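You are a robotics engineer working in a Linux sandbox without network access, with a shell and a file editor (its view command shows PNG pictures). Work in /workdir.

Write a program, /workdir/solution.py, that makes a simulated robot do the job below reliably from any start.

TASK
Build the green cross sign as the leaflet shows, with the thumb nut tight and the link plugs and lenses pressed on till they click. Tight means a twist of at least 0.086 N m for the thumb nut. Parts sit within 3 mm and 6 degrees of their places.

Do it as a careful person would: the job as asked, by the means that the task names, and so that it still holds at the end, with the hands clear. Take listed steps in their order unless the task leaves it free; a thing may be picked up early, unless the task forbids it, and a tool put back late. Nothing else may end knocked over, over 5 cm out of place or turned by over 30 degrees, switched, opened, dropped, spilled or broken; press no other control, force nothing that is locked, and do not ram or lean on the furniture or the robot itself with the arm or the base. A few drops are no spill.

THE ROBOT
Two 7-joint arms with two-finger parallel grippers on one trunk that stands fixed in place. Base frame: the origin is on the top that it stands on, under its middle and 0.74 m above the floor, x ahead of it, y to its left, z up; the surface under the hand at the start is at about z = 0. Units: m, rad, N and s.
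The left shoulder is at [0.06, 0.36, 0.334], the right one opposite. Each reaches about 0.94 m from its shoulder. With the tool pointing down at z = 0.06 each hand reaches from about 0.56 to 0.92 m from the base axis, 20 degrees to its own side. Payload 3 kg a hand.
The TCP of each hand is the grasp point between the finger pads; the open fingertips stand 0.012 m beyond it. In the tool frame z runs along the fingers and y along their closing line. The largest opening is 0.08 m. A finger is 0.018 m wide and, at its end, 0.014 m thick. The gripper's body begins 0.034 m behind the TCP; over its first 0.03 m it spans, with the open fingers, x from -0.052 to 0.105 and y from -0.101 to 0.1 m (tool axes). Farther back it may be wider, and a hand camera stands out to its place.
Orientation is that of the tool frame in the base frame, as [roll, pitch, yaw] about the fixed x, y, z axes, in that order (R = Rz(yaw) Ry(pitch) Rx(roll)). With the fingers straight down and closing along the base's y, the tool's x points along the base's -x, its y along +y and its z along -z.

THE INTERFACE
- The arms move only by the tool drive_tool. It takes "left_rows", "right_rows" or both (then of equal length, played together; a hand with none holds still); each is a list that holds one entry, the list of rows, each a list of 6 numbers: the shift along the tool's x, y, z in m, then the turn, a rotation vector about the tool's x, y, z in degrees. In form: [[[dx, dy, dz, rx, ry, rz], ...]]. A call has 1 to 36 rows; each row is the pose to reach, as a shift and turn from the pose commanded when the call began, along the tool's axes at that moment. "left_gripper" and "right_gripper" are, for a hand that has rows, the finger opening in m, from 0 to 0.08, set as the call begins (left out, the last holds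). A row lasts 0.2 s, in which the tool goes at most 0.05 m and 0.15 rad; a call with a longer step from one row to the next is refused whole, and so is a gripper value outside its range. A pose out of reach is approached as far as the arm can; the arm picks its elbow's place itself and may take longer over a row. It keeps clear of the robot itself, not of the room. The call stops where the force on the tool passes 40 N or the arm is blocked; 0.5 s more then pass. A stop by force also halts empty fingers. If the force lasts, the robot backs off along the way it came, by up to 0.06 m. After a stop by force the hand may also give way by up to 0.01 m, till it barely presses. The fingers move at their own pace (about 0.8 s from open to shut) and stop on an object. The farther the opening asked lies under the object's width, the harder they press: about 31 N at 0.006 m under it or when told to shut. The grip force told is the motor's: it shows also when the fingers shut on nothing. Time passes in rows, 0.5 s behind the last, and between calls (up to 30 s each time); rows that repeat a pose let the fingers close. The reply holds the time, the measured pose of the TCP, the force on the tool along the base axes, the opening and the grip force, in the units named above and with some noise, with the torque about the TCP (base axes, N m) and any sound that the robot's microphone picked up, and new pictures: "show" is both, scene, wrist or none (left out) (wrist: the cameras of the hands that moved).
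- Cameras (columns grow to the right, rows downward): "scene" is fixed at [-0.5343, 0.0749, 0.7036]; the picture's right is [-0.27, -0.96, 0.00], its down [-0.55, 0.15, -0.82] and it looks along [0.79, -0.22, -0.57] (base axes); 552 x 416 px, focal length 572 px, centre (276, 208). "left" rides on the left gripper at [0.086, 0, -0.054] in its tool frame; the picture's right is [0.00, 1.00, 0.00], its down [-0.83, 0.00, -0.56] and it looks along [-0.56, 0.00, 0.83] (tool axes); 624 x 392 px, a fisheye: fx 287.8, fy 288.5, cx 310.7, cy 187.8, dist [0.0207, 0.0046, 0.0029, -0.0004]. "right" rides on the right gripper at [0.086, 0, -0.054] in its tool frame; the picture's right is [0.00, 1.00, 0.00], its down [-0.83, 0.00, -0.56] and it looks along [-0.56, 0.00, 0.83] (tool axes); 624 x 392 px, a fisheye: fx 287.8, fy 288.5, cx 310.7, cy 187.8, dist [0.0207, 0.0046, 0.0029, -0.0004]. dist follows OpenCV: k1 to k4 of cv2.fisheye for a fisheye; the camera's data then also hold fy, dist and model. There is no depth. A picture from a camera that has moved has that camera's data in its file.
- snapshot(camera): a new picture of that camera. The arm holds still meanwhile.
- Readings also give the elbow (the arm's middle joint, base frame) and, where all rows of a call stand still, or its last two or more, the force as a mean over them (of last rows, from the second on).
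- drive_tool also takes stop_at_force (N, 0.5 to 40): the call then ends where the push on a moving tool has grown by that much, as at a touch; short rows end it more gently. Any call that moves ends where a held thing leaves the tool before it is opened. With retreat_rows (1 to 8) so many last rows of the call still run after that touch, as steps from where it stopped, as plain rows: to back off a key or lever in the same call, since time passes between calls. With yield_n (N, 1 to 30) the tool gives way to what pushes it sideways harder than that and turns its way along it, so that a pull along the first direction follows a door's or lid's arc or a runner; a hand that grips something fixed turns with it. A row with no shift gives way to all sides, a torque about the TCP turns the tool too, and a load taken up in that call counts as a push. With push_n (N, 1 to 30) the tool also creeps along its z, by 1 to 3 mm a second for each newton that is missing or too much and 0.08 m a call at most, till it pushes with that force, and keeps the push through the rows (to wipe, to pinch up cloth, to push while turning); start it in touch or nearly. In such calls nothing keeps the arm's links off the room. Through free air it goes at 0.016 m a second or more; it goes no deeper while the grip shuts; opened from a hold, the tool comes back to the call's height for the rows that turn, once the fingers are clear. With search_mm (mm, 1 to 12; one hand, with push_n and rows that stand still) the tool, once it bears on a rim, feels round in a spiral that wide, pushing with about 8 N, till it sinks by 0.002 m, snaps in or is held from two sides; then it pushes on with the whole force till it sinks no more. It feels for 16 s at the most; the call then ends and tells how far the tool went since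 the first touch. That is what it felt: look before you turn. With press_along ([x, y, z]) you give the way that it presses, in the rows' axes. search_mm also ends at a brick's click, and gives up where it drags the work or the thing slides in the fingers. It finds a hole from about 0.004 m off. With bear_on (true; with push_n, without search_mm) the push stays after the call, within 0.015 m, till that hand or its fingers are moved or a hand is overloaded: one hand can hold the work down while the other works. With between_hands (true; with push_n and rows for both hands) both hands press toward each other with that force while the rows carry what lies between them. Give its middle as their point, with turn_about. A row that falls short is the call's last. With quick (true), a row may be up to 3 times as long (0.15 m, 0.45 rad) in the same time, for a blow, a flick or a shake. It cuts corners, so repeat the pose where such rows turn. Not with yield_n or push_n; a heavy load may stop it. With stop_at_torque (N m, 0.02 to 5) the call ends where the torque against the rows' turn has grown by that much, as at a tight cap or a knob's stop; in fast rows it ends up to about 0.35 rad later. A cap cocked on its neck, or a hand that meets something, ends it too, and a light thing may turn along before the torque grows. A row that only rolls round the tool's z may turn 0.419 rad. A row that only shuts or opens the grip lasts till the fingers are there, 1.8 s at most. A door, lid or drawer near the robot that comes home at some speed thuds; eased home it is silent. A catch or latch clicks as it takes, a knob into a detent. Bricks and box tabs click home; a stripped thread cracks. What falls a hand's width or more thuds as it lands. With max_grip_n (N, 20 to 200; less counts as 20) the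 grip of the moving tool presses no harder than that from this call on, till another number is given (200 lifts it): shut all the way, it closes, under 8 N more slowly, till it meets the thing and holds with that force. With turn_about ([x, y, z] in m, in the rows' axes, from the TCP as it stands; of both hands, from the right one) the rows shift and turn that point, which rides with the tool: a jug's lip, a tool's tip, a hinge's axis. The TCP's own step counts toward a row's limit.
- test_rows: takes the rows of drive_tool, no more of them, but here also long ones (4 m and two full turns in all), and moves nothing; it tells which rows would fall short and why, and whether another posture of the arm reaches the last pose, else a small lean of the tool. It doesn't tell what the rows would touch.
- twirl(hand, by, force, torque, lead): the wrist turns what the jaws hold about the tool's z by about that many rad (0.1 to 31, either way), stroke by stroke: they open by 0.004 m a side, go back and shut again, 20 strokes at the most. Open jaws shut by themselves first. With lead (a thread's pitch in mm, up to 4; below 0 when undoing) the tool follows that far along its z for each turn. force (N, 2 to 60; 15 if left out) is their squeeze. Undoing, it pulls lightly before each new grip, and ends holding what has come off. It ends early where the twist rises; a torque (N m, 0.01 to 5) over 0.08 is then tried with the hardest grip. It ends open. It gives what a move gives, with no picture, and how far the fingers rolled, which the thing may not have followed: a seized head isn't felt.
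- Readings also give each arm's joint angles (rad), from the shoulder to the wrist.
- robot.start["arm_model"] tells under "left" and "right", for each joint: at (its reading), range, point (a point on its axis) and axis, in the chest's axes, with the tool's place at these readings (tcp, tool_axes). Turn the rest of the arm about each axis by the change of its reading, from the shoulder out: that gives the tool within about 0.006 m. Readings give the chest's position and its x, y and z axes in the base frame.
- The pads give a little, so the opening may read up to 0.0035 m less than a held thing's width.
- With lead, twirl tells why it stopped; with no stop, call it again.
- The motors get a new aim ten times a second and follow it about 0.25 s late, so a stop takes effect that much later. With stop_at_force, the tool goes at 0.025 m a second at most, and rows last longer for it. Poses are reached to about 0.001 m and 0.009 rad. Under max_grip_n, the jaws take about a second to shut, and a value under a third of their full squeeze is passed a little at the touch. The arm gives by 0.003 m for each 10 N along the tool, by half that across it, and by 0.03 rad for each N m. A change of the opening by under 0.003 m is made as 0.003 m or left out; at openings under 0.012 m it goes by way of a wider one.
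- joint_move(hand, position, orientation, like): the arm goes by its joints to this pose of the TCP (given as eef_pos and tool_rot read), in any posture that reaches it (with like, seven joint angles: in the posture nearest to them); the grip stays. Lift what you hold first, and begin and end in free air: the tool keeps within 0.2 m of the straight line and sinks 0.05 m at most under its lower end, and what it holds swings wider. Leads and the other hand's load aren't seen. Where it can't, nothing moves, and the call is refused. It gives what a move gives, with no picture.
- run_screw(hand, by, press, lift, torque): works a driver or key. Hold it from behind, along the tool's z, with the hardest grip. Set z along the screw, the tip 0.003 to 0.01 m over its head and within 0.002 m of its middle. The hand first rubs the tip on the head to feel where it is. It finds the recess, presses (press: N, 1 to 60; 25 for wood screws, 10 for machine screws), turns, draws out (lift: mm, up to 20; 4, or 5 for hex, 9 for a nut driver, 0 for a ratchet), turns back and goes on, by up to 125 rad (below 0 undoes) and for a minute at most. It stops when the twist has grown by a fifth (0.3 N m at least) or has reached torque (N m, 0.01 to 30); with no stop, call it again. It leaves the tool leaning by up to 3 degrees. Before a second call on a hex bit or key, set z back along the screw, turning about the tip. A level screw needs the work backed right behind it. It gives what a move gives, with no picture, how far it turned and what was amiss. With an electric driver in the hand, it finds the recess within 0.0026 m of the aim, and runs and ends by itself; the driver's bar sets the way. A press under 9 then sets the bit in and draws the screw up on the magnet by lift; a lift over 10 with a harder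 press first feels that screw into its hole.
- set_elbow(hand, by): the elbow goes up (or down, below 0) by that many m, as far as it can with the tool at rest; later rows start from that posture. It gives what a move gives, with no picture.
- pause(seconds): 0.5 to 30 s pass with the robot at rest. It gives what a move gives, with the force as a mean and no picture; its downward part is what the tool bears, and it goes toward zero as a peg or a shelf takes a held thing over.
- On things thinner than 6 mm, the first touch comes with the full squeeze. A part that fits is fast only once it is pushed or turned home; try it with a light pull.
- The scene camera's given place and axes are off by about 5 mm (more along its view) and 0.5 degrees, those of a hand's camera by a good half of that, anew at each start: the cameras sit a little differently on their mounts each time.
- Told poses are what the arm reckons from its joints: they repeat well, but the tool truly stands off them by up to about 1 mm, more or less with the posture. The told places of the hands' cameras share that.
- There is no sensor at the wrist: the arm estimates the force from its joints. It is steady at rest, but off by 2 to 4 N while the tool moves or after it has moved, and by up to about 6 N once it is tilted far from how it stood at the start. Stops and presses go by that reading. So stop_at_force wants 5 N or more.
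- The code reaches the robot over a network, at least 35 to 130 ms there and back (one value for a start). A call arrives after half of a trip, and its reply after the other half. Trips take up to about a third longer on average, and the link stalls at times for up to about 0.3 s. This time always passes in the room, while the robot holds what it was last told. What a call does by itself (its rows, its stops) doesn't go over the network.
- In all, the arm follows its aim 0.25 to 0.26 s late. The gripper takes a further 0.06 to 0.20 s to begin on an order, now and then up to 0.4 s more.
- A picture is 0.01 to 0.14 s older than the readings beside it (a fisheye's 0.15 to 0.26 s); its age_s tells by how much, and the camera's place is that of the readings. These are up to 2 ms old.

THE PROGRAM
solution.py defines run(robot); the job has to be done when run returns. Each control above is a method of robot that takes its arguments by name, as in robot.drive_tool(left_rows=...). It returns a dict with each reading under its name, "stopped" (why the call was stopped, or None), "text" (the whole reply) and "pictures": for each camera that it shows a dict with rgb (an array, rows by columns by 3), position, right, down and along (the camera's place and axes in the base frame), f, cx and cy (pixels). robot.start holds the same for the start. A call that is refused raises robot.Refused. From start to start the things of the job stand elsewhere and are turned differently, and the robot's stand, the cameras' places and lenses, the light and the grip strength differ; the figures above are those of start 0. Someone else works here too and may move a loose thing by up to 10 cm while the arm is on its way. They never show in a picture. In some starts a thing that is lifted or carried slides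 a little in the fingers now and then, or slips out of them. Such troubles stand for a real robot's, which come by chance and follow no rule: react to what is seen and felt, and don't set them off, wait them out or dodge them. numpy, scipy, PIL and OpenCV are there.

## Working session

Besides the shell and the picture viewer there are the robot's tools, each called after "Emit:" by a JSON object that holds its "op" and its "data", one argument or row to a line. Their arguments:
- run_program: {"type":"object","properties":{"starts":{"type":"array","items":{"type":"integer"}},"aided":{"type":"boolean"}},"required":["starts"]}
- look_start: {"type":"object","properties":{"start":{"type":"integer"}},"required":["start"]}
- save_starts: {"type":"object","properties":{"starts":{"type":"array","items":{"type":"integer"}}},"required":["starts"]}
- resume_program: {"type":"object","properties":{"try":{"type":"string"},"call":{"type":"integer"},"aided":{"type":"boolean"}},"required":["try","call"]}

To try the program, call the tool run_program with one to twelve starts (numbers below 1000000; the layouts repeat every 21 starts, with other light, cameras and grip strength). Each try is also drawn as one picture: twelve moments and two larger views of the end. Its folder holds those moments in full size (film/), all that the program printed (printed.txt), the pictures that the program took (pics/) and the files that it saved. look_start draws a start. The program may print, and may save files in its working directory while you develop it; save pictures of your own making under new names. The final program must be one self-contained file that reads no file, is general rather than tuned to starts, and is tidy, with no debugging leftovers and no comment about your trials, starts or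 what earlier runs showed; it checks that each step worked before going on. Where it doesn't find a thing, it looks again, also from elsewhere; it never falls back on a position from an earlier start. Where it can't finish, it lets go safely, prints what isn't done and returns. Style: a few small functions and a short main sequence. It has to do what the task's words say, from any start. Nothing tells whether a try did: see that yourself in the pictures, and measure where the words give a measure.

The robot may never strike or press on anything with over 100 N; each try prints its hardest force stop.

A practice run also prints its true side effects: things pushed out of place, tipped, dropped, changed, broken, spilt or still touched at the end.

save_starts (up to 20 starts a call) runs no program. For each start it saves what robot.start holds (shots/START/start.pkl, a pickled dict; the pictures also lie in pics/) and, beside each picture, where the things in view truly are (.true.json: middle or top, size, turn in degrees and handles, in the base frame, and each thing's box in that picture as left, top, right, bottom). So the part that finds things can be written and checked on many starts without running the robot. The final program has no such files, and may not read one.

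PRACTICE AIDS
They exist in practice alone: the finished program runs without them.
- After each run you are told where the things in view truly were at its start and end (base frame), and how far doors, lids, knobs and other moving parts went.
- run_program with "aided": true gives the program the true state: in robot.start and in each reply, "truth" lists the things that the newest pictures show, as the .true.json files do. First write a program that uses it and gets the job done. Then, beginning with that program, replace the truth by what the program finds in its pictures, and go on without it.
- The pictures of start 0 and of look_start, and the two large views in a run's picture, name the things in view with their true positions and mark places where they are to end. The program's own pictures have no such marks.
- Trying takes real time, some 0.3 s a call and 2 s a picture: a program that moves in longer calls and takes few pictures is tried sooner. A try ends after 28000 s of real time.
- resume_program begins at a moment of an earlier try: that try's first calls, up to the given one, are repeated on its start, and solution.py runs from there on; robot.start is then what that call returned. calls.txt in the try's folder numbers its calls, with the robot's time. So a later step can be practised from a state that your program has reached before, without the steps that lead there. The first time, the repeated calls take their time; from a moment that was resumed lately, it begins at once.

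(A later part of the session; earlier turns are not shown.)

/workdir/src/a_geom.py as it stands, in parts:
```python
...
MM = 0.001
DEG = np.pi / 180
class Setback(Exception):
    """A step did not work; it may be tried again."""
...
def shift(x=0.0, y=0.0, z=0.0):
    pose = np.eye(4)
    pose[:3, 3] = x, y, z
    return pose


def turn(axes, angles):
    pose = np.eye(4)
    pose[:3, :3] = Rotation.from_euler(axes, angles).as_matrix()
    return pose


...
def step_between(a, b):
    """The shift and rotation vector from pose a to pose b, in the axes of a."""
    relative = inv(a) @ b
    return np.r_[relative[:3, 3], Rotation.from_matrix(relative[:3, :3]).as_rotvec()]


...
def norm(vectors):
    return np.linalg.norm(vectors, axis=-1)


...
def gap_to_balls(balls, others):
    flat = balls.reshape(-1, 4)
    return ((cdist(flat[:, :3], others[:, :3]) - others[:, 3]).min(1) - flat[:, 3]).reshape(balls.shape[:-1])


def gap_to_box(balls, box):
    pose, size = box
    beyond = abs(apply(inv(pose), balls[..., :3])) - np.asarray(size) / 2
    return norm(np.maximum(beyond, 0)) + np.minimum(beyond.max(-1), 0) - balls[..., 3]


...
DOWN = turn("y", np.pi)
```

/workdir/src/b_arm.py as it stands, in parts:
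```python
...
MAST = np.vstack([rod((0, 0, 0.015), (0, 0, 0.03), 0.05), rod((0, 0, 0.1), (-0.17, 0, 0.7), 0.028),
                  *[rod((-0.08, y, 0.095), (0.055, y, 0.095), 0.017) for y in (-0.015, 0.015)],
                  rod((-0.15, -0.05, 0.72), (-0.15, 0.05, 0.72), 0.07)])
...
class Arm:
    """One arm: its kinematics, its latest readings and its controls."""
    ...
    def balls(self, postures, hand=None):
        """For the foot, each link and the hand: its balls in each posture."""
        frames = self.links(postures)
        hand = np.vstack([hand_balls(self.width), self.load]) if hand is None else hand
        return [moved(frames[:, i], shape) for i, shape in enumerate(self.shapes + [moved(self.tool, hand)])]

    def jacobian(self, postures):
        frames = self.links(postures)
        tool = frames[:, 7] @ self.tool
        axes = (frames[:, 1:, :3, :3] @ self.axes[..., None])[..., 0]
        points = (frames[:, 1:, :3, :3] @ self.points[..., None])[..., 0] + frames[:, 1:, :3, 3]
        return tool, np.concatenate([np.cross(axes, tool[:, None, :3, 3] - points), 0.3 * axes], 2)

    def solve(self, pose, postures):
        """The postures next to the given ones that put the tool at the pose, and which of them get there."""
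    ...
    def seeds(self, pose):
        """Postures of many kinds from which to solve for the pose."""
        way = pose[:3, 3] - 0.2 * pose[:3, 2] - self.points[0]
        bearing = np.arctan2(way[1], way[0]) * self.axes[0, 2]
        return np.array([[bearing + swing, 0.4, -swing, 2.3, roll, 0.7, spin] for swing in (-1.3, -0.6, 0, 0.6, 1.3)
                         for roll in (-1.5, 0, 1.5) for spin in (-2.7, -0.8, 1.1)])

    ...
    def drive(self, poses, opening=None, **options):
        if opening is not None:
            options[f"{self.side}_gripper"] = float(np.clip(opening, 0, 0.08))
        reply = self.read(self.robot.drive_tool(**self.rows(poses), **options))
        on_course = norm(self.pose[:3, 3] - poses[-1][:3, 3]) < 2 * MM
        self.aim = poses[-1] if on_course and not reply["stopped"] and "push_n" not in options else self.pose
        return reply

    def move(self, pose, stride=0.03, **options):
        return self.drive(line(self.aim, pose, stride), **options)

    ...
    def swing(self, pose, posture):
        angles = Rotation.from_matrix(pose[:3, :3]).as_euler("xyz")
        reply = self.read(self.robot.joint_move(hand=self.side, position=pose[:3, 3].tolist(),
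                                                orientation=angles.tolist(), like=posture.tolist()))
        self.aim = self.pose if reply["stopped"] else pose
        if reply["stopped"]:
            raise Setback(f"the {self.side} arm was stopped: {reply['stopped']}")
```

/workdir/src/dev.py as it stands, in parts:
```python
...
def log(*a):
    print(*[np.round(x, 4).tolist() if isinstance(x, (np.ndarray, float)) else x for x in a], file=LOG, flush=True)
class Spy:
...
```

```bash
cd /workdir; cat > src/e_cell.py <<'E'


# ---------------------------------------------------------------- moving without touching anything

PARKING = {"left": shift(0.45, 0.37, 0.58) @ DOWN, "right": shift(0.36, -0.63, 0.55) @ turn("z", -0.7) @ DOWN}
FENCE_BEHIND, FENCE_LEFT = -0.125, 0.535


class Cell:
    """Both arms, and all that is known of the things round them."""

    def __init__(self, robot):
        self.robot = robot
        self.arms = self.left, self.right = Arm(robot, "left"), Arm(robot, "right")
        self.fixtures = [(shift(0.3, 0, -0.5), (4, 4, 1))]
        self.parts = []

    def other(self, arm):
        return self.right if arm is self.left else self.left

    def gap_to_room(self, balls, spare=None):
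        boxes = self.fixtures + [part.box for part in self.parts if part is not spare]
        return np.min([gap_to_box(balls, box) for box in boxes], 0)

    def robot_balls(self, arm, other_posture=None):
        """What stands still while this arm moves: the mast, its own foot and the other arm."""
        other = self.other(arm)
        links = other.balls(other.posture if other_posture is None else other_posture)
        return np.vstack([MAST, arm.shapes[0], *[link[0] for link in links]])

    def slack(self, arm, postures, hand=None, other_posture=None, hand_margin=None):
        """For each posture, how much more room the arm has than it needs."""
        links = arm.balls(postures, hand)
        upper, lower = np.concatenate(links[3:5], 1), np.concatenate(links[5:], 1)
        moving, shoulder = np.concatenate([upper, lower], 1), np.concatenate(links[1:3], 1)
        folded = norm(lower[:, :, None, :3] - shoulder[:, None, :, :3]) - lower[:, :, None, 3] - shoulder[:, None, :, 3]
        gaps = [gap_to_balls(moving, self.robot_balls(arm, other_posture)) - 5 * MM, folded.min(2) - 5 * MM,
                self.gap_to_room(np.concatenate(links[3:7], 1)) - 15 * MM,
                moving[..., 0] - moving[..., 3] - FENCE_BEHIND, FENCE_LEFT - moving[..., 1] - moving[..., 3]]
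        if hand_margin is not None:
            gaps.append(self.gap_to_room(links[7]) - hand_margin)
        return np.min([gap.min(1) for gap in gaps], 0)

    def posture_for(self, arm, poses, hand=None, other_posture=None, near=None):
        """The best posture at the last of the poses from which the arm can follow all of them, and its cost."""
        near = arm.posture if near is None else near
        postures = np.vstack([near, arm.seeds(poses[0])])
        costs = np.zeros(len(postures))
        for pose in poses:
            postures, reached = arm.solve(pose, postures)
            to_limit = np.minimum(postures - arm.limits[:, 0], arm.limits[:, 1] - postures).min(1)
            keep = reached & (to_limit > 0.05)
            if not keep.any():
                return None, np.inf
            postures, costs, to_limit = postures[keep], costs[keep], to_limit[keep]
            slack = self.slack(arm, postures, hand, other_posture)
            agility = np.linalg.svd(arm.jacobian(postures)[1], compute_uv=False)[:, -1]
            strain = [(0.2 - to_limit) / 0.1, (0.015 - slack) / 0.01, (0.09 - agility) / 0.02]
            costs = np.maximum(costs, np.clip(strain, 0, None).sum(0) + 0.5 * abs(postures[:, 2]))
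            keep = (slack > 0) & (agility > 0.03)
            if not keep.any():
                return None, np.inf
            postures, costs = postures[keep], costs[keep]
        costs += 0.2 * abs(postures - near).max(1)
        return postures[costs.argmin()], costs.min()

    def route(self, arm, goal):
        """The postures by way of which the arm gets to the goal through free air."""
        ends = np.array([arm.posture, goal])
        tools = arm.jacobian(ends)[0]
        needed = min(self.slack(arm, ends, hand_margin=0.025).min() - 2 * MM, 3 * MM)
        raised = [arm.solve(shift(z=rise) @ tool, end[None])[0][0]
                  for rise in (0.08, 0.22) for end, tool in zip(ends, tools)]
        dice = np.random.default_rng(0)
        mixes = dice.dirichlet([0.4] * 4, 150) @ raised + dice.normal(0, 0.4, (150, 7)) * dice.random((150, 1))
        nodes = np.vstack([ends, np.clip(np.vstack([raised, mixes]), *(arm.limits + [0.06, -0.06]).T)])
        nodes = nodes[self.slack(arm, nodes, hand_margin=0.025) > needed]
        lengths, checked = cdist(nodes, nodes, "chebyshev") + 0.2 * cdist(nodes, nodes) + 0.6, set()
        for _ in range(600):
            before, path = dijkstra(lengths, indices=0, return_predecessors=True)[1], [1]
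            if before[1] < 0:
                break
            while path[0]:
                path.insert(0, before[path[0]])
            unchecked = [leg for leg in zip(path, path[1:]) if leg not in checked]
            if not unchecked:
                return nodes[path[1:]]
            for a, b in unchecked:
                between = np.linspace(nodes[a], nodes[b], int(norm(nodes[a] - nodes[b]) / 0.06) + 3)
                checked.add((a, b))
                if self.slack(arm, between, hand_margin=0.025).min() < needed:
                    lengths[a, b] = lengths[b, a] = 0
        raise Setback(f"the {arm.side} arm finds no free way")

    def travel(self, arm, pose, posture=None):
        """Takes the hand to the pose through free air."""
        if posture is None:
            posture = self.posture_for(arm, [pose])[0]
        if posture is None:
            raise Setback(f"the {arm.side} arm cannot reach {pose[:3, 3].round(2)}")
        stops = list(self.route(arm, posture))
        while stops:
            try:
                arm.swing(arm.jacobian(stops[0])[0][0] if len(stops) > 1 else pose, stops[0])
                stops.pop(0)
            except self.robot.Refused as refusal:
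                if abs(stops[0] - arm.posture).max() < 0.2:
                    raise Setback(f"the {arm.side} arm cannot go on: {refusal}") from refusal
                stops.insert(0, (arm.posture + stops[0]) / 2)

    def park(self, arm):
        if norm(step_between(arm.aim, PARKING[arm.side])) > 0.02:
            self.travel(arm, PARKING[arm.side])
E
cat > tmp/e_survey.py <<'E'
def run(robot):
    robot=Spy(robot); cell=Cell(robot)
    L,R=cell.arms
    def view(a,x,y,z,h,t):
        cell.park(cell.other(a)); t0=time.process_time()
        cell.travel(a,shift(x,y,z)@turn('z',h*DEG)@turn('y',t*DEG)@DOWN); log('cpu',time.process_time()-t0); a.drive([a.aim]); robot.snapshot(camera=a.side)
    for a in (L,R): a.move(shift(z=max(0,0.36-a.pose[2,3]))@a.pose)
    cell.fixtures.append((shift(.75,0,.13),(.9,2,.28)))
    view(R,.66,-.3,.33,0,15)
    view(R,.42,-.52,.33,-15,15)
    view(R,.28,-.56,.33,-130,15)
    view(R,.42,-.15,.33,35,15)
    view(R,.2,-.06,.33,110,15)
    f=cell.fixtures.pop()
    view(R,.3,-.18,.15,120,0)
    view(R,.35,-.22,.15,-50,0)
    view(R,.35,-.22,.33,-50,0)
    cell.fixtures.append(f)
    view(L,.5,.2,.33,-30,15)
    view(L,.27,.1,.33,-170,15)
    view(L,.25,-.17,.33,-140,15)
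    cell.fixtures.pop()
    view(L,.33,-.2,.15,-150,0)
    view(L,.35,-.18,.15,20,0)
E
cat src/a_geom.py src/b_arm.py src/e_cell.py src/dev.py tmp/e_survey.py > solution.py
```

```text
(no output)
```

Emit:
{"op": "run_program", "data": {
  "starts": [18,5],
  "aided": true
}}

```text
start 18: the program crashed; ended at 27 s after 27 calls; force stops 0; side effects: none; picture: runs/010_start18/film.png
truly, at the start (base frame, m): driver block middle [0.189, -0.044, 0.006], turned 96.0 degrees; light module middle [0.068, -0.135, 0.006], turned -44.0 degrees; light module middle [0.387, -0.045, 0.006], turned -160.0 degrees; light module middle [0.52, 0.022, 0.006], turned -166.0 degrees; light module middle [0.47, -0.065, 0.006], turned -90.0 degrees; thumb nut middle [0.301, -0.131, 0.007], turned -84.0 degrees; square lens middle [0.335, -0.53, 0.021], turned -86.0 degrees; link plug middle [0.396, -0.117, 0.006], turned 67.0 degrees; long lens middle [0.24, -0.483, 0.021], turned -1.0 degrees; link plug middle [0.127, -0.238, 0.006], turned -23.0 degrees; long lens middle [0.136, -0.507, 0.021], turned 123.0 degrees; link plug middle [0.411, 0.117, 0.006], turned -8.0 degrees; long lens middle [0.431, -0.449, 0.021], turned 14.0 degrees; link plug middle [0.287, -0.037, 0.006], turned -79.0 degrees; long lens middle [0.427, -0.547, 0.021], turned 180.0 degrees; side panel middle [0.336, -0.626, 0.046], turned -180.0 degrees
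truly, at the end (base frame, m): driver block middle [0.189, -0.044, 0.006], turned 96.0 degrees; light module middle [0.068, -0.135, 0.006], turned -44.0 degrees; light module middle [0.387, -0.045, 0.006], turned -160.0 degrees; light module middle [0.52, 0.022, 0.006], turned -166.0 degrees; light module middle [0.47, -0.065, 0.006], turned -90.0 degrees; thumb nut middle [0.301, -0.131, 0.007], turned -84.0 degrees; square lens middle [0.335, -0.53, 0.021], turned -86.0 degrees; link plug middle [0.396, -0.117, 0.006], turned 67.0 degrees; long lens middle [0.24, -0.483, 0.021], turned -1.0 degrees; link plug middle [0.127, -0.238, 0.006], turned -23.0 degrees; long lens middle [0.136, -0.507, 0.021], turned 123.0 degrees; link plug middle [0.411, 0.117, 0.006], turned -8.0 degrees; long lens middle [0.431, -0.449, 0.021], turned 14.0 degrees; link plug middle [0.287, -0.037, 0.006], turned -79.0 degrees; long lens middle [0.427, -0.547, 0.021], turned 180.0 degrees; plug block middle [0.381, 0.035, 0.006], turned -90.0 degrees
Traceback (most recent call last):
  File "solution.py", line 333, in travel
    arm.swing(arm.jacobian(stops[0])[0][0] if len(stops) > 1 else pose, stops[0])
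    ~~~~~~~~~^^^^^^^^^^^^^^^^^^^^^^^^^^^^^^^^^^^^^^^^^^^^^^^^^^^^^^^^^^^^^^^^^^^^
  File "solution.py", line 225, in swing
    reply = self.read(self.robot.joint_move(hand=self.side, position=pose[:3, 3].tolist(),
                      ~~~~~~~~~~~~~~~~~~~~~^^^^^^^^^^^^^^^^^^^^^^^^^^^^^^^^^^^^^^^^^^^^^^^
  File "solution.py", line 356, in f
    try: r = getattr(s.r, name)(**kw)
             ~~~~~~~~~~~~~~~~~~^^^^^^
Refused: it found no way there; nothing moved

The above exception was the direct cause of the following exception:

Traceback (most recent call last):
  File "solution.py", line 381, in run
    view(R,.3,-.18,.15,120,0)
    ~~~~^^^^^^^^^^^^^^^^^^^^^
  File "solution.py", line 372, in view
    cell.travel(a,shift(x,y,z)@turn('z',h*DEG)@turn('y',t*DEG)@DOWN); log('cpu',time.process_time()-t0); a.drive([a.aim]); robot.snapshot(camera=a.side)
    ~~~~~~~~~~~^^^^^^^^^^^^^^^^^^^^^^^^^^^^^^^^^^^^^^^^^^^^^^^^^^^^^
  File "solution.py", line 337, in travel
    raise Setback(f"the {arm.side} arm cannot go on: {refusal}") from refusal
<run_path>.Setback: the right arm cannot go on: it found no way there; nothing moved

start 5: the program crashed; ended at 26 s after 27 calls; force stops 0; side effects: none; picture: runs/010_start5/film.png
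truly, at the start (base frame, m): driver block middle [0.147, -0.13, 0.006], turned 90.0 degrees; light module middle [0.15, -0.241, 0.006], turned 103.0 degrees; light module middle [0.235, -0.014, 0.006], turned -39.0 degrees; light module middle [0.255, 0.048, 0.006], turned -68.0 degrees; light module middle [0.308, 0.074, 0.006], turned -45.0 degrees; thumb nut middle [0.044, -0.228, 0.007], turned 47.0 degrees; square lens middle [0.463, -0.345, 0.021], turned -131.0 degrees; link plug middle [0.111, 0.142, 0.006], turned -176.0 degrees; long lens middle [0.244, -0.335, 0.021], turned 153.0 degrees; long lens middle [0.395, -0.428, 0.021], turned 49.0 degrees; link plug middle [0.193, -0.053, 0.006], turned 135.0 degrees; long lens middle [0.571, -0.244, 0.021], turned 58.0 degrees; link plug middle [0.325, 0.192, 0.006], turned 81.0 degrees; long lens middle [0.631, -0.303, 0.021], turned 45.0 degrees; sign leaflet middle [0.553, 0.009, 0.133], turned -45.0 degrees; side panel middle [0.61, -0.418, 0.046], turned -135.0 degrees
truly, at the end (base frame, m): driver block middle [0.147, -0.13, 0.006], turned 90.0 degrees; light module middle [0.15, -0.241, 0.006], turned 103.0 degrees; light module middle [0.235, -0.014, 0.006], turned -39.0 degrees; light module middle [0.255, 0.048, 0.006], turned -68.0 degrees; light module middle [0.308, 0.074, 0.006], turned -45.0 degrees; thumb nut middle [0.044, -0.228, 0.007], turned 47.0 degrees; square lens middle [0.463, -0.345, 0.021], turned -131.0 degrees; link plug middle [0.111, 0.142, 0.006], turned -176.0 degrees; long lens middle [0.244, -0.335, 0.021], turned 153.0 degrees; link plug middle [0.096, 0.014, 0.006], turned -53.0 degrees; long lens middle [0.395, -0.428, 0.021], turned 49.0 degrees; link plug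 middle [0.193, -0.053, 0.006], turned 135.0 degrees; long lens middle [0.571, -0.244, 0.021], turned 58.0 degrees; link plug middle [0.325, 0.192, 0.006], turned 81.0 degrees; long lens middle [0.631, -0.303, 0.021], turned 45.0 degrees; sign leaflet middle [0.553, 0.009, 0.133], turned -45.0 degrees
Traceback (most recent call last):
  File "solution.py", line 333, in travel
    arm.swing(arm.jacobian(stops[0])[0][0] if len(stops) > 1 else pose, stops[0])
    ~~~~~~~~~^^^^^^^^^^^^^^^^^^^^^^^^^^^^^^^^^^^^^^^^^^^^^^^^^^^^^^^^^^^^^^^^^^^^
  File "solution.py", line 225, in swing
    reply = self.read(self.robot.joint_move(hand=self.side, position=pose[:3, 3].tolist(),
                      ~~~~~~~~~~~~~~~~~~~~~^^^^^^^^^^^^^^^^^^^^^^^^^^^^^^^^^^^^^^^^^^^^^^^
  File "solution.py", line 356, in f
    try: r = getattr(s.r, name)(**kw)
             ~~~~~~~~~~~~~~~~~~^^^^^^
Refused: it found no way there; nothing moved

The above exception was the direct cause of the following exception:

Traceback (most recent call last):
  File "solution.py", line 381, in run
    view(R,.3,-.18,.15,120,0)
    ~~~~^^^^^^^^^^^^^^^^^^^^^
  File "solution.py", line 372, in view
    cell.travel(a,shift(x,y,z)@turn('z',h*DEG)@turn('y',t*DEG)@DOWN); log('cpu',time.process_time()-t0); a.drive([a.aim]); robot.snapshot(camera=a.side)
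    ~~~~~~~~~~~^^^^^^^^^^^^^^^^^^^^^^^^^^^^^^^^^^^^^^^^^^^^^^^^^^^^^
  File "solution.py", line 337, in travel
    raise Setback(f"the {arm.side} arm cannot go on: {refusal}") from refusal
<run_path>.Setback: the right arm cannot go on: it found no way there; nothing moved
```

```bash
cd /workdir; grep -E "joint_move|cpu" runs/010_start5/log.txt | sed -e "s/'orientation.*like'://" -e 's/->.* q / q /' | cut -c1-220
```

```text
# 3 4.3 joint_move {'hand': 'left', 'position': [0.45, 0.37, 0.58],  [-0.033, -0.462, 0.005, 1.898, 0.002, 1.706, -0.028]}  q [-0.031, -0.464, 0.002, 1.901, 0.005, 1.705, -0.03] None 
# 4 6.5 joint_move {'hand': 'right', 'position': [0.66, -0.3, 0.33],  [0.102, 0.337, -0.012, 1.579, 0.027, 1.487, 0.084]}  q [0.077, 0.335, 0.019, 1.581, 0.019, 1.485, 0.094] None 
cpu 0.1099
# 7 9.4 joint_move {'hand': 'right', 'position': [0.42, -0.52, 0.33],  [-0.35, -0.303, -0.047, 2.363, -0.05, 1.342, -0.114]}  q [-0.333, -0.304, -0.065, 2.363, -0.054, 1.342, -0.113] None 
cpu 0.1232
# 10 12.6 joint_move {'hand': 'right', 'position': [0.28, -0.56, 0.33],  [-1.358, -0.861, 0.407, 2.749, 0.559, 1.362, 1.008]}  q [-1.314, -0.848, 0.37, 2.754, 0.532, 1.344, 1.035] None 
cpu 0.118
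# 13 17.1 joint_move {'hand': 'right', 'position': [0.42, -0.15, 0.33],  [0.474, -0.232, 0.059, 2.292, -0.008, 1.342, -0.079]}  q [0.454, -0.234, 0.079, 2.293, -0.007, 1.342, -0.077] None 
cpu 0.1116
# 16 20.0 joint_move {'hand': 'right', 'position': [0.2, -0.06, 0.33],  [1.231, -0.552, -0.005, 2.586, -0.175, 1.314, -0.631]}  q [1.201, -0.552, 0.024, 2.587, -0.161, 1.311, -0.644] None 
cpu 0.1115
# 19 joint_move {'hand': 'right', 'position': [0.3, -0.18, 0.15],  [1.646, -0.87, -1.291, 2.937, -1.14, 0.942, -0.692]} REFUSED it found no way there; nothing moved
# 20 22.6 joint_move {'hand': 'right', 'position': [0.317, -0.144, 0.273],  [1.422, -0.711, -0.633, 2.762, -0.65, 1.127, -0.667]}  q [1.374, -0.689, -0.588, 2.766, -0.616, 1.105, -0.695] None 
# 21 joint_move {'hand': 'right', 'position': [0.3, -0.18, 0.15],  [1.646, -0.87, -1.291, 2.937, -1.14, 0.942, -0.692]} REFUSED it found no way there; nothing moved
# 22 23.9 joint_move {'hand': 'right', 'position': [0.328, -0.172, 0.216],  [1.51, -0.779, -0.939, 2.852, -0.878, 1.023, -0.694]}  q [1.463, -0.742, -0.892, 2.862, -0.841, 0.984, -0.716] None 
# 23 joint_move {'hand': 'right', 'position': [0.3, -0.18, 0.15],  [1.646, -0.87, -1.291, 2.937, -1.14, 0.942, -0.692]} REFUSED it found no way there; nothing moved
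# 24 25.0 joint_move {'hand': 'right', 'position': [0.319, -0.179, 0.184],  [1.554, -0.806, -1.091, 2.9, -0.991, 0.963, -0.704]}  q [1.529, -0.78, -1.066, 2.906, -0.963, 0.935, -0.723] None 
# 25 joint_move {'hand': 'right', 'position': [0.3, -0.18, 0.15],  [1.646, -0.87, -1.291, 2.937, -1.14, 0.942, -0.692]} REFUSED it found no way there; nothing moved
# 26 25.9 joint_move {'hand': 'right', 'position': [0.311, -0.18, 0.168],  [1.587, -0.825, -1.178, 2.922, -1.052, 0.938, -0.708]}  q [1.553, -0.771, -1.14, 2.93, -1.012, 0.887, -0.735] None 
# 27 joint_move {'hand': 'right', 'position': [0.3, -0.18, 0.15],  [1.646, -0.87, -1.291, 2.937, -1.14, 0.942, -0.692]} REFUSED it found no way there; nothing moved
```

```bash
cd /workdir && ls -la . src tmp runs && cat src/a_geom.py src/b_arm.py
```

```text
.:
total 52
drwxr-xr-x  8 agent agent  4096 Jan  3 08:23 .
drwxr-xr-x 22 root  root   4096 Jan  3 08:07 ..
drwxr-xr-x  2 agent agent  4096 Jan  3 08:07 pics
drwxr-xr-x 16 agent agent  4096 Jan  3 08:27 runs
drwxr-xr-x 22 agent agent  4096 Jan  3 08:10 shots
-rw-r--r--  1 agent agent 18766 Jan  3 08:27 solution.py
drwxr-xr-x  2 agent agent  4096 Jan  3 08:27 src
drwxr-xr-x  3 agent agent  4096 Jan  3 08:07 start0
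drwxr-xr-x  2 agent agent  4096 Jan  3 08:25 tmp

runs:
total 64
drwxr-xr-x 16 agent agent 4096 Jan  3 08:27 .
drwxr-xr-x  8 agent agent 4096 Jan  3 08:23 ..
drwxr-xr-x  3 agent agent 4096 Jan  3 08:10 002_start1
drwxr-xr-x  4 agent agent 4096 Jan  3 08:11 003_start0
drwxr-xr-x  4 agent agent 4096 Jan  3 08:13 004_start7
drwxr-xr-x  4 agent agent 4096 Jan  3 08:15 005_start7
drwxr-xr-x  4 agent agent 4096 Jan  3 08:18 006_start7
drwxr-xr-x  4 agent agent 4096 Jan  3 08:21 007_start3
drwxr-xr-x  4 agent agent 4096 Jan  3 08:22 007_start7
drwxr-xr-x  4 agent agent 4096 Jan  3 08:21 007_start8
drwxr-xr-x  4 agent agent 4096 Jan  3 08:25 008_start18
drwxr-xr-x  4 agent agent 4096 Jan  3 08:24 008_start5
drwxr-xr-x  4 agent agent 4096 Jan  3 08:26 009_start18
drwxr-xr-x  4 agent agent 4096 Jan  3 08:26 009_start5
drwxr-xr-x  4 agent agent 4096 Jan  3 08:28 010_start18
drwxr-xr-x  4 agent agent 4096 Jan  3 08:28 010_start5

src:
total 32
drwxr-xr-x 2 agent agent 4096 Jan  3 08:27 .
drwxr-xr-x 8 agent agent 4096 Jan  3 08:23 ..
-rw-r--r-- 1 agent agent 2620 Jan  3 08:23 a_geom.py
-rw-r--r-- 1 agent agent 7527 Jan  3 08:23 b_arm.py
-rw-r--r-- 1 agent agent 1645 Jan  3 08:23 dev.py
-rw-r--r-- 1 agent agent 6056 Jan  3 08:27 e_cell.py

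tmp:
total 61980
drwxr-xr-x 2 agent agent     4096 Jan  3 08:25 .
drwxr-xr-x 8 agent agent     4096 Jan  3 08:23 ..
-rw-r--r-- 1 agent agent  2403367 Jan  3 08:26 a.png
-rw-r--r-- 1 agent agent   724671 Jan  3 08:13 b.png
-rw-r--r-- 1 agent agent  9578255 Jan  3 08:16 base7.pkl
-rw-r--r-- 1 agent agent 26526075 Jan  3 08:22 cal.pkl
-rw-r--r-- 1 agent agent     1324 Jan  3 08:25 cam.py
-rw-r--r-- 1 agent agent      693 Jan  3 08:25 e.py
-rw-r--r-- 1 agent agent      918 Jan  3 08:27 e_survey.py
-rw-r--r-- 1 agent agent     3373 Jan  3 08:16 fit0.py
-rw-r--r-- 1 agent agent     1478 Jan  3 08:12 head.py
-rw-r--r-- 1 agent agent     2955 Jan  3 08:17 kin0.py
-rw-r--r-- 1 agent agent   200205 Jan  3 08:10 layouts.png
-rw-r--r-- 1 agent agent  3817346 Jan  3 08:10 m_left0.png
-rw-r--r-- 1 agent agent  4640790 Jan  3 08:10 m_left1.png
-rw-r--r-- 1 agent agent  3466038 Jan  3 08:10 m_right0.png
-rw-r--r-- 1 agent agent  4094129 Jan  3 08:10 m_right1.png
-rw-r--r-- 1 agent agent  3521100 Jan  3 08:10 m_scene0.png
-rw-r--r-- 1 agent agent  4423898 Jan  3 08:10 m_scene1.png
-rw-r--r-- 1 agent agent      674 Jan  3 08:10 mont.py
-rw-r--r-- 1 agent agent     1679 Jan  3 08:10 truth.py
-rw-r--r-- 1 agent agent      714 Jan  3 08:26 v.py
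-rw-r--r-- 1 agent agent     1132 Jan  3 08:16 v2.py
"""Builds the green cross sign: driver block, thumb nut, light modules, link plugs, lenses.

Poses are 4 x 4 matrices in the base frame, lengths in m and angles in rad, unless a name says otherwise.
"""
import itertools
from dataclasses import dataclass, field

import cv2
import numpy as np
from scipy import ndimage
from scipy.sparse.csgraph import dijkstra
from scipy.spatial.distance import cdist
from scipy.spatial.transform import Rotation

MM = 0.001
DEG = np.pi / 180


class Setback(Exception):
    """A step did not work; it may be tried again."""


# ---------------------------------------------------------------- geometry

def shift(x=0.0, y=0.0, z=0.0):
    pose = np.eye(4)
    pose[:3, 3] = x, y, z
    return pose


def turn(axes, angles):
    pose = np.eye(4)
    pose[:3, :3] = Rotation.from_euler(axes, angles).as_matrix()
    return pose


def to_pose(step):
    """The pose of a shift and a rotation vector."""
    pose = shift(*step[:3])
    pose[:3, :3] = Rotation.from_rotvec(step[3:]).as_matrix()
    return pose


def step_between(a, b):
    """The shift and rotation vector from pose a to pose b, in the axes of a."""
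    relative = inv(a) @ b
    return np.r_[relative[:3, 3], Rotation.from_matrix(relative[:3, :3]).as_rotvec()]


def apply(pose, points):
    return points @ np.swapaxes(pose[..., :3, :3], -1, -2) + pose[..., None, :3, 3]


def norm(vectors):
    return np.linalg.norm(vectors, axis=-1)


def unit(vectors):
    return vectors / (norm(vectors)[..., None] + 1e-12)


def line(a, b, stride=0.03):
    """Evenly spaced poses after a, up to b."""
    step = step_between(a, b)
    count = int(max(norm(step[:3]) / stride, norm(step[3:]) / 0.12)) + 1
    return [a @ to_pose(step * i / count) for i in range(1, count + 1)]


def rod(a, b, radius):
    """Balls (x, y, z, radius) that fill a capsule."""
    a, b = np.array(a, float), np.array(b, float)
    count = int(np.ceil(norm(b - a) / radius * 1.2)) + 1
    return np.c_[np.linspace(a, b, count), np.full(count, radius)]


def moved(pose, balls):
    centres = apply(pose, balls[:, :3])
    return np.concatenate([centres, np.broadcast_to(balls[:, 3:], centres.shape[:-1] + (1,))], -1)


def gap_to_balls(balls, others):
    flat = balls.reshape(-1, 4)
    return ((cdist(flat[:, :3], others[:, :3]) - others[:, 3]).min(1) - flat[:, 3]).reshape(balls.shape[:-1])


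def gap_to_box(balls, box):
    pose, size = box
    beyond = abs(apply(inv(pose), balls[..., :3])) - np.asarray(size) / 2
    return norm(np.maximum(beyond, 0)) + np.minimum(beyond.max(-1), 0) - balls[..., 3]


inv = np.linalg.inv
DOWN = turn("y", np.pi)


# ---------------------------------------------------------------- the robot

MAST = np.vstack([rod((0, 0, 0.015), (0, 0, 0.03), 0.05), rod((0, 0, 0.1), (-0.17, 0, 0.7), 0.028),
                  *[rod((-0.08, y, 0.095), (0.055, y, 0.095), 0.017) for y in (-0.015, 0.015)],
                  rod((-0.15, -0.05, 0.72), (-0.15, 0.05, 0.72), 0.07)])
PALM = np.vstack([rod((0, -0.072, -0.069), (0, 0.072, -0.069), 0.033),
                  rod((0, -0.083, -0.052), (0, 0.083, -0.052), 0.02),
                  rod((0, -0.065, -0.125), (0, 0.065, -0.125), 0.026),
                  rod((-0.033, 0, -0.07), (-0.033, 0, -0.06), 0.024),
                  rod((0.04, 0, -0.085), (0.095, 0, -0.063), 0.021)])
FINGER = np.vstack([*[rod((-0.006, y, z), (0.006, y, z), 0.0035) for y in (0.0035, 0.011) for z in (0.008, 0)],
                    rod((0, 0.012, -0.012), (0, 0.017, -0.028), 0.011)])


def hand_balls(opening):
    finger = FINGER + [0, opening / 2, 0, 0]
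    return np.vstack([PALM, finger, finger * [1, -1, 1, 1]])


class Arm:
    """One arm: its kinematics, its latest readings and its controls."""

    def __init__(self, robot, side):
        self.robot, self.side = robot, side
        model, chest = robot.start["arm_model"][side], np.array(robot.start["chest position"])
        self.zero, self.limits = np.array(model["at"]), np.array(model["range"])
        self.points, self.axes = model["point"] + chest, unit(np.array(model["axis"]))
        self.tool = shift(*(model["tcp"] + chest))
        self.tool[:3, :3] = Rotation.from_matrix(np.transpose(model["tool_axes"])).as_matrix()
        self.shapes = self.link_shapes()
        self.mount = np.eye(4)
        self.load = np.zeros((0, 4))
        self.read(robot.start)
        self.aim = self.pose

    def link_shapes(self):
        """Balls for the foot and the six links before the hand, in the posture of the arm model."""
        shoulder, _, upper, elbow, wrist, _, flange = self.points
        up, rise, out = np.array([0, 0, 1.0]), unit(upper - shoulder), self.tool[:3, 2]
        fore = self.axes[4] * np.sign(self.axes[4] @ (wrist - elbow))
        a2, a4, a6 = self.axes[1::2]
        rods = [[(shoulder - 0.32 * up, shoulder - 0.32 * up - [0.08, 0, 0], 0.08),
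                 (shoulder - 0.26 * up, shoulder - 0.27 * up - [0.06, 0, 0], 0.069),
                 (shoulder - 0.22 * up, shoulder - 0.14 * up, 0.06)],
                [(shoulder - 0.1 * up - 0.03 * a2, shoulder - 0.07 * a2, 0.06),
                 (shoulder - 0.03 * a2, shoulder + 0.03 * a2, 0.06)],
                [(shoulder + 0.07 * a2, shoulder + 0.1 * rise + 0.03 * a2, 0.06),
                 (shoulder + 0.14 * rise, shoulder + 0.23 * rise, 0.06)],
                [(upper - 0.06 * rise + 0.02 * a4, elbow + 0.06 * a4, 0.055),
                 (elbow - 0.02 * a4, elbow + 0.02 * a4, 0.055)],
                [(elbow - 0.06 * a4, wrist - 0.3 * fore - 0.01 * a4, 0.055),
                 (wrist - 0.27 * fore, wrist - 0.21 * fore, 0.056)],
                [(wrist - 0.2 * fore - 0.03 * a6, wrist - 0.13 * fore - 0.08 * a6, 0.04),
                 (wrist - 0.1 * fore - 0.085 * a6, wrist - 0.09 * a6, 0.037), (wrist - 0.08 * a6, wrist, 0.05)],
                [(flange - 0.035 * out, flange - 0.15 * out, 0.048)]]
        return [np.vstack([rod(*r) for r in link]) for link in rods]

    def links(self, postures):
        """How the foot and each link have moved from the arm model, for each posture."""
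        turns = Rotation.from_rotvec(((postures - self.zero)[..., None] * self.axes).reshape(-1, 3))
        turns = turns.as_matrix().reshape(-1, 7, 3, 3)
        frames = np.tile(np.eye(4), (len(turns), 8, 1, 1))
        frames[:, 1:, :3, :3] = turns
        frames[:, 1:, :3, 3] = self.points - (turns @ self.points[..., None])[..., 0]
        for i in range(1, 8):
            frames[:, i] = frames[:, i - 1] @ frames[:, i]
        return frames

    def balls(self, postures, hand=None):
        """For the foot, each link and the hand: its balls in each posture."""
        frames = self.links(postures)
        hand = np.vstack([hand_balls(self.width), self.load]) if hand is None else hand
        return [moved(frames[:, i], shape) for i, shape in enumerate(self.shapes + [moved(self.tool, hand)])]

    def jacobian(self, postures):
        frames = self.links(postures)
        tool = frames[:, 7] @ self.tool
        axes = (frames[:, 1:, :3, :3] @ self.axes[..., None])[..., 0]
        points = (frames[:, 1:, :3, :3] @ self.points[..., None])[..., 0] + frames[:, 1:, :3, 3]
        return tool, np.concatenate([np.cross(axes, tool[:, None, :3, 3] - points), 0.3 * axes], 2)

    def solve(self, pose, postures):
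        """The postures next to the given ones that put the tool at the pose, and which of them get there."""
        for _ in range(40):
            tool, slopes = self.jacobian(postures)
            twist = Rotation.from_matrix(pose[:3, :3] @ np.swapaxes(tool[:, :3, :3], 1, 2)).as_rotvec()
            error = np.c_[pose[:3, 3] - tool[:, :3, 3], 0.3 * twist]
            if abs(error).max() < 1e-4:
                break
            damped = np.swapaxes(slopes, 1, 2) @ slopes + 1e-4 * np.eye(6)
            change = (slopes @ np.linalg.solve(damped, error[..., None]))[..., 0]
            change /= np.maximum(1, abs(change).max(1, keepdims=True) / 0.4)
            postures = np.clip(postures + change, *self.limits.T)
        return postures, norm(error) < 0.5 * MM

    def seeds(self, pose):
        """Postures of many kinds from which to solve for the pose."""
        way = pose[:3, 3] - 0.2 * pose[:3, 2] - self.points[0]
        bearing = np.arctan2(way[1], way[0]) * self.axes[0, 2]
        return np.array([[bearing + swing, 0.4, -swing, 2.3, roll, 0.7, spin] for swing in (-1.3, -0.6, 0, 0.6, 1.3)
                         for roll in (-1.5, 0, 1.5) for spin in (-2.7, -0.8, 1.1)])

    def read(self, reply):
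        self.pose = shift(*reply[f"{self.side}_eef_pos"]) @ turn("xyz", reply[f"{self.side}_tool_rot"])
        self.posture = np.array(reply[f"{self.side}_joint angles"])
        self.width = reply[f"{self.side}_width"]
        self.force = np.array(reply[f"{self.side}_ft_force"])
        return reply

    def rows(self, poses):
        rows = [step_between(self.aim, pose) / [1, 1, 1, DEG, DEG, DEG] for pose in poses]
        return {f"{self.side}_rows": [np.array(rows).tolist()]}

    def drive(self, poses, opening=None, **options):
        if opening is not None:
            options[f"{self.side}_gripper"] = float(np.clip(opening, 0, 0.08))
        reply = self.read(self.robot.drive_tool(**self.rows(poses), **options))
        on_course = norm(self.pose[:3, 3] - poses[-1][:3, 3]) < 2 * MM
        self.aim = poses[-1] if on_course and not reply["stopped"] and "push_n" not in options else self.pose
        return reply

    def move(self, pose, stride=0.03, **options):
        return self.drive(line(self.aim, pose, stride), **options)

    def grip(self, opening, **options):
        return self.drive([self.aim], opening, **options)

    def swing(self, pose, posture):
        angles = Rotation.from_matrix(pose[:3, :3]).as_euler("xyz")
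        reply = self.read(self.robot.joint_move(hand=self.side, position=pose[:3, 3].tolist(),
                                                orientation=angles.tolist(), like=posture.tolist()))
        self.aim = self.pose if reply["stopped"] else pose
        if reply["stopped"]:
            raise Setback(f"the {self.side} arm was stopped: {reply['stopped']}")
```

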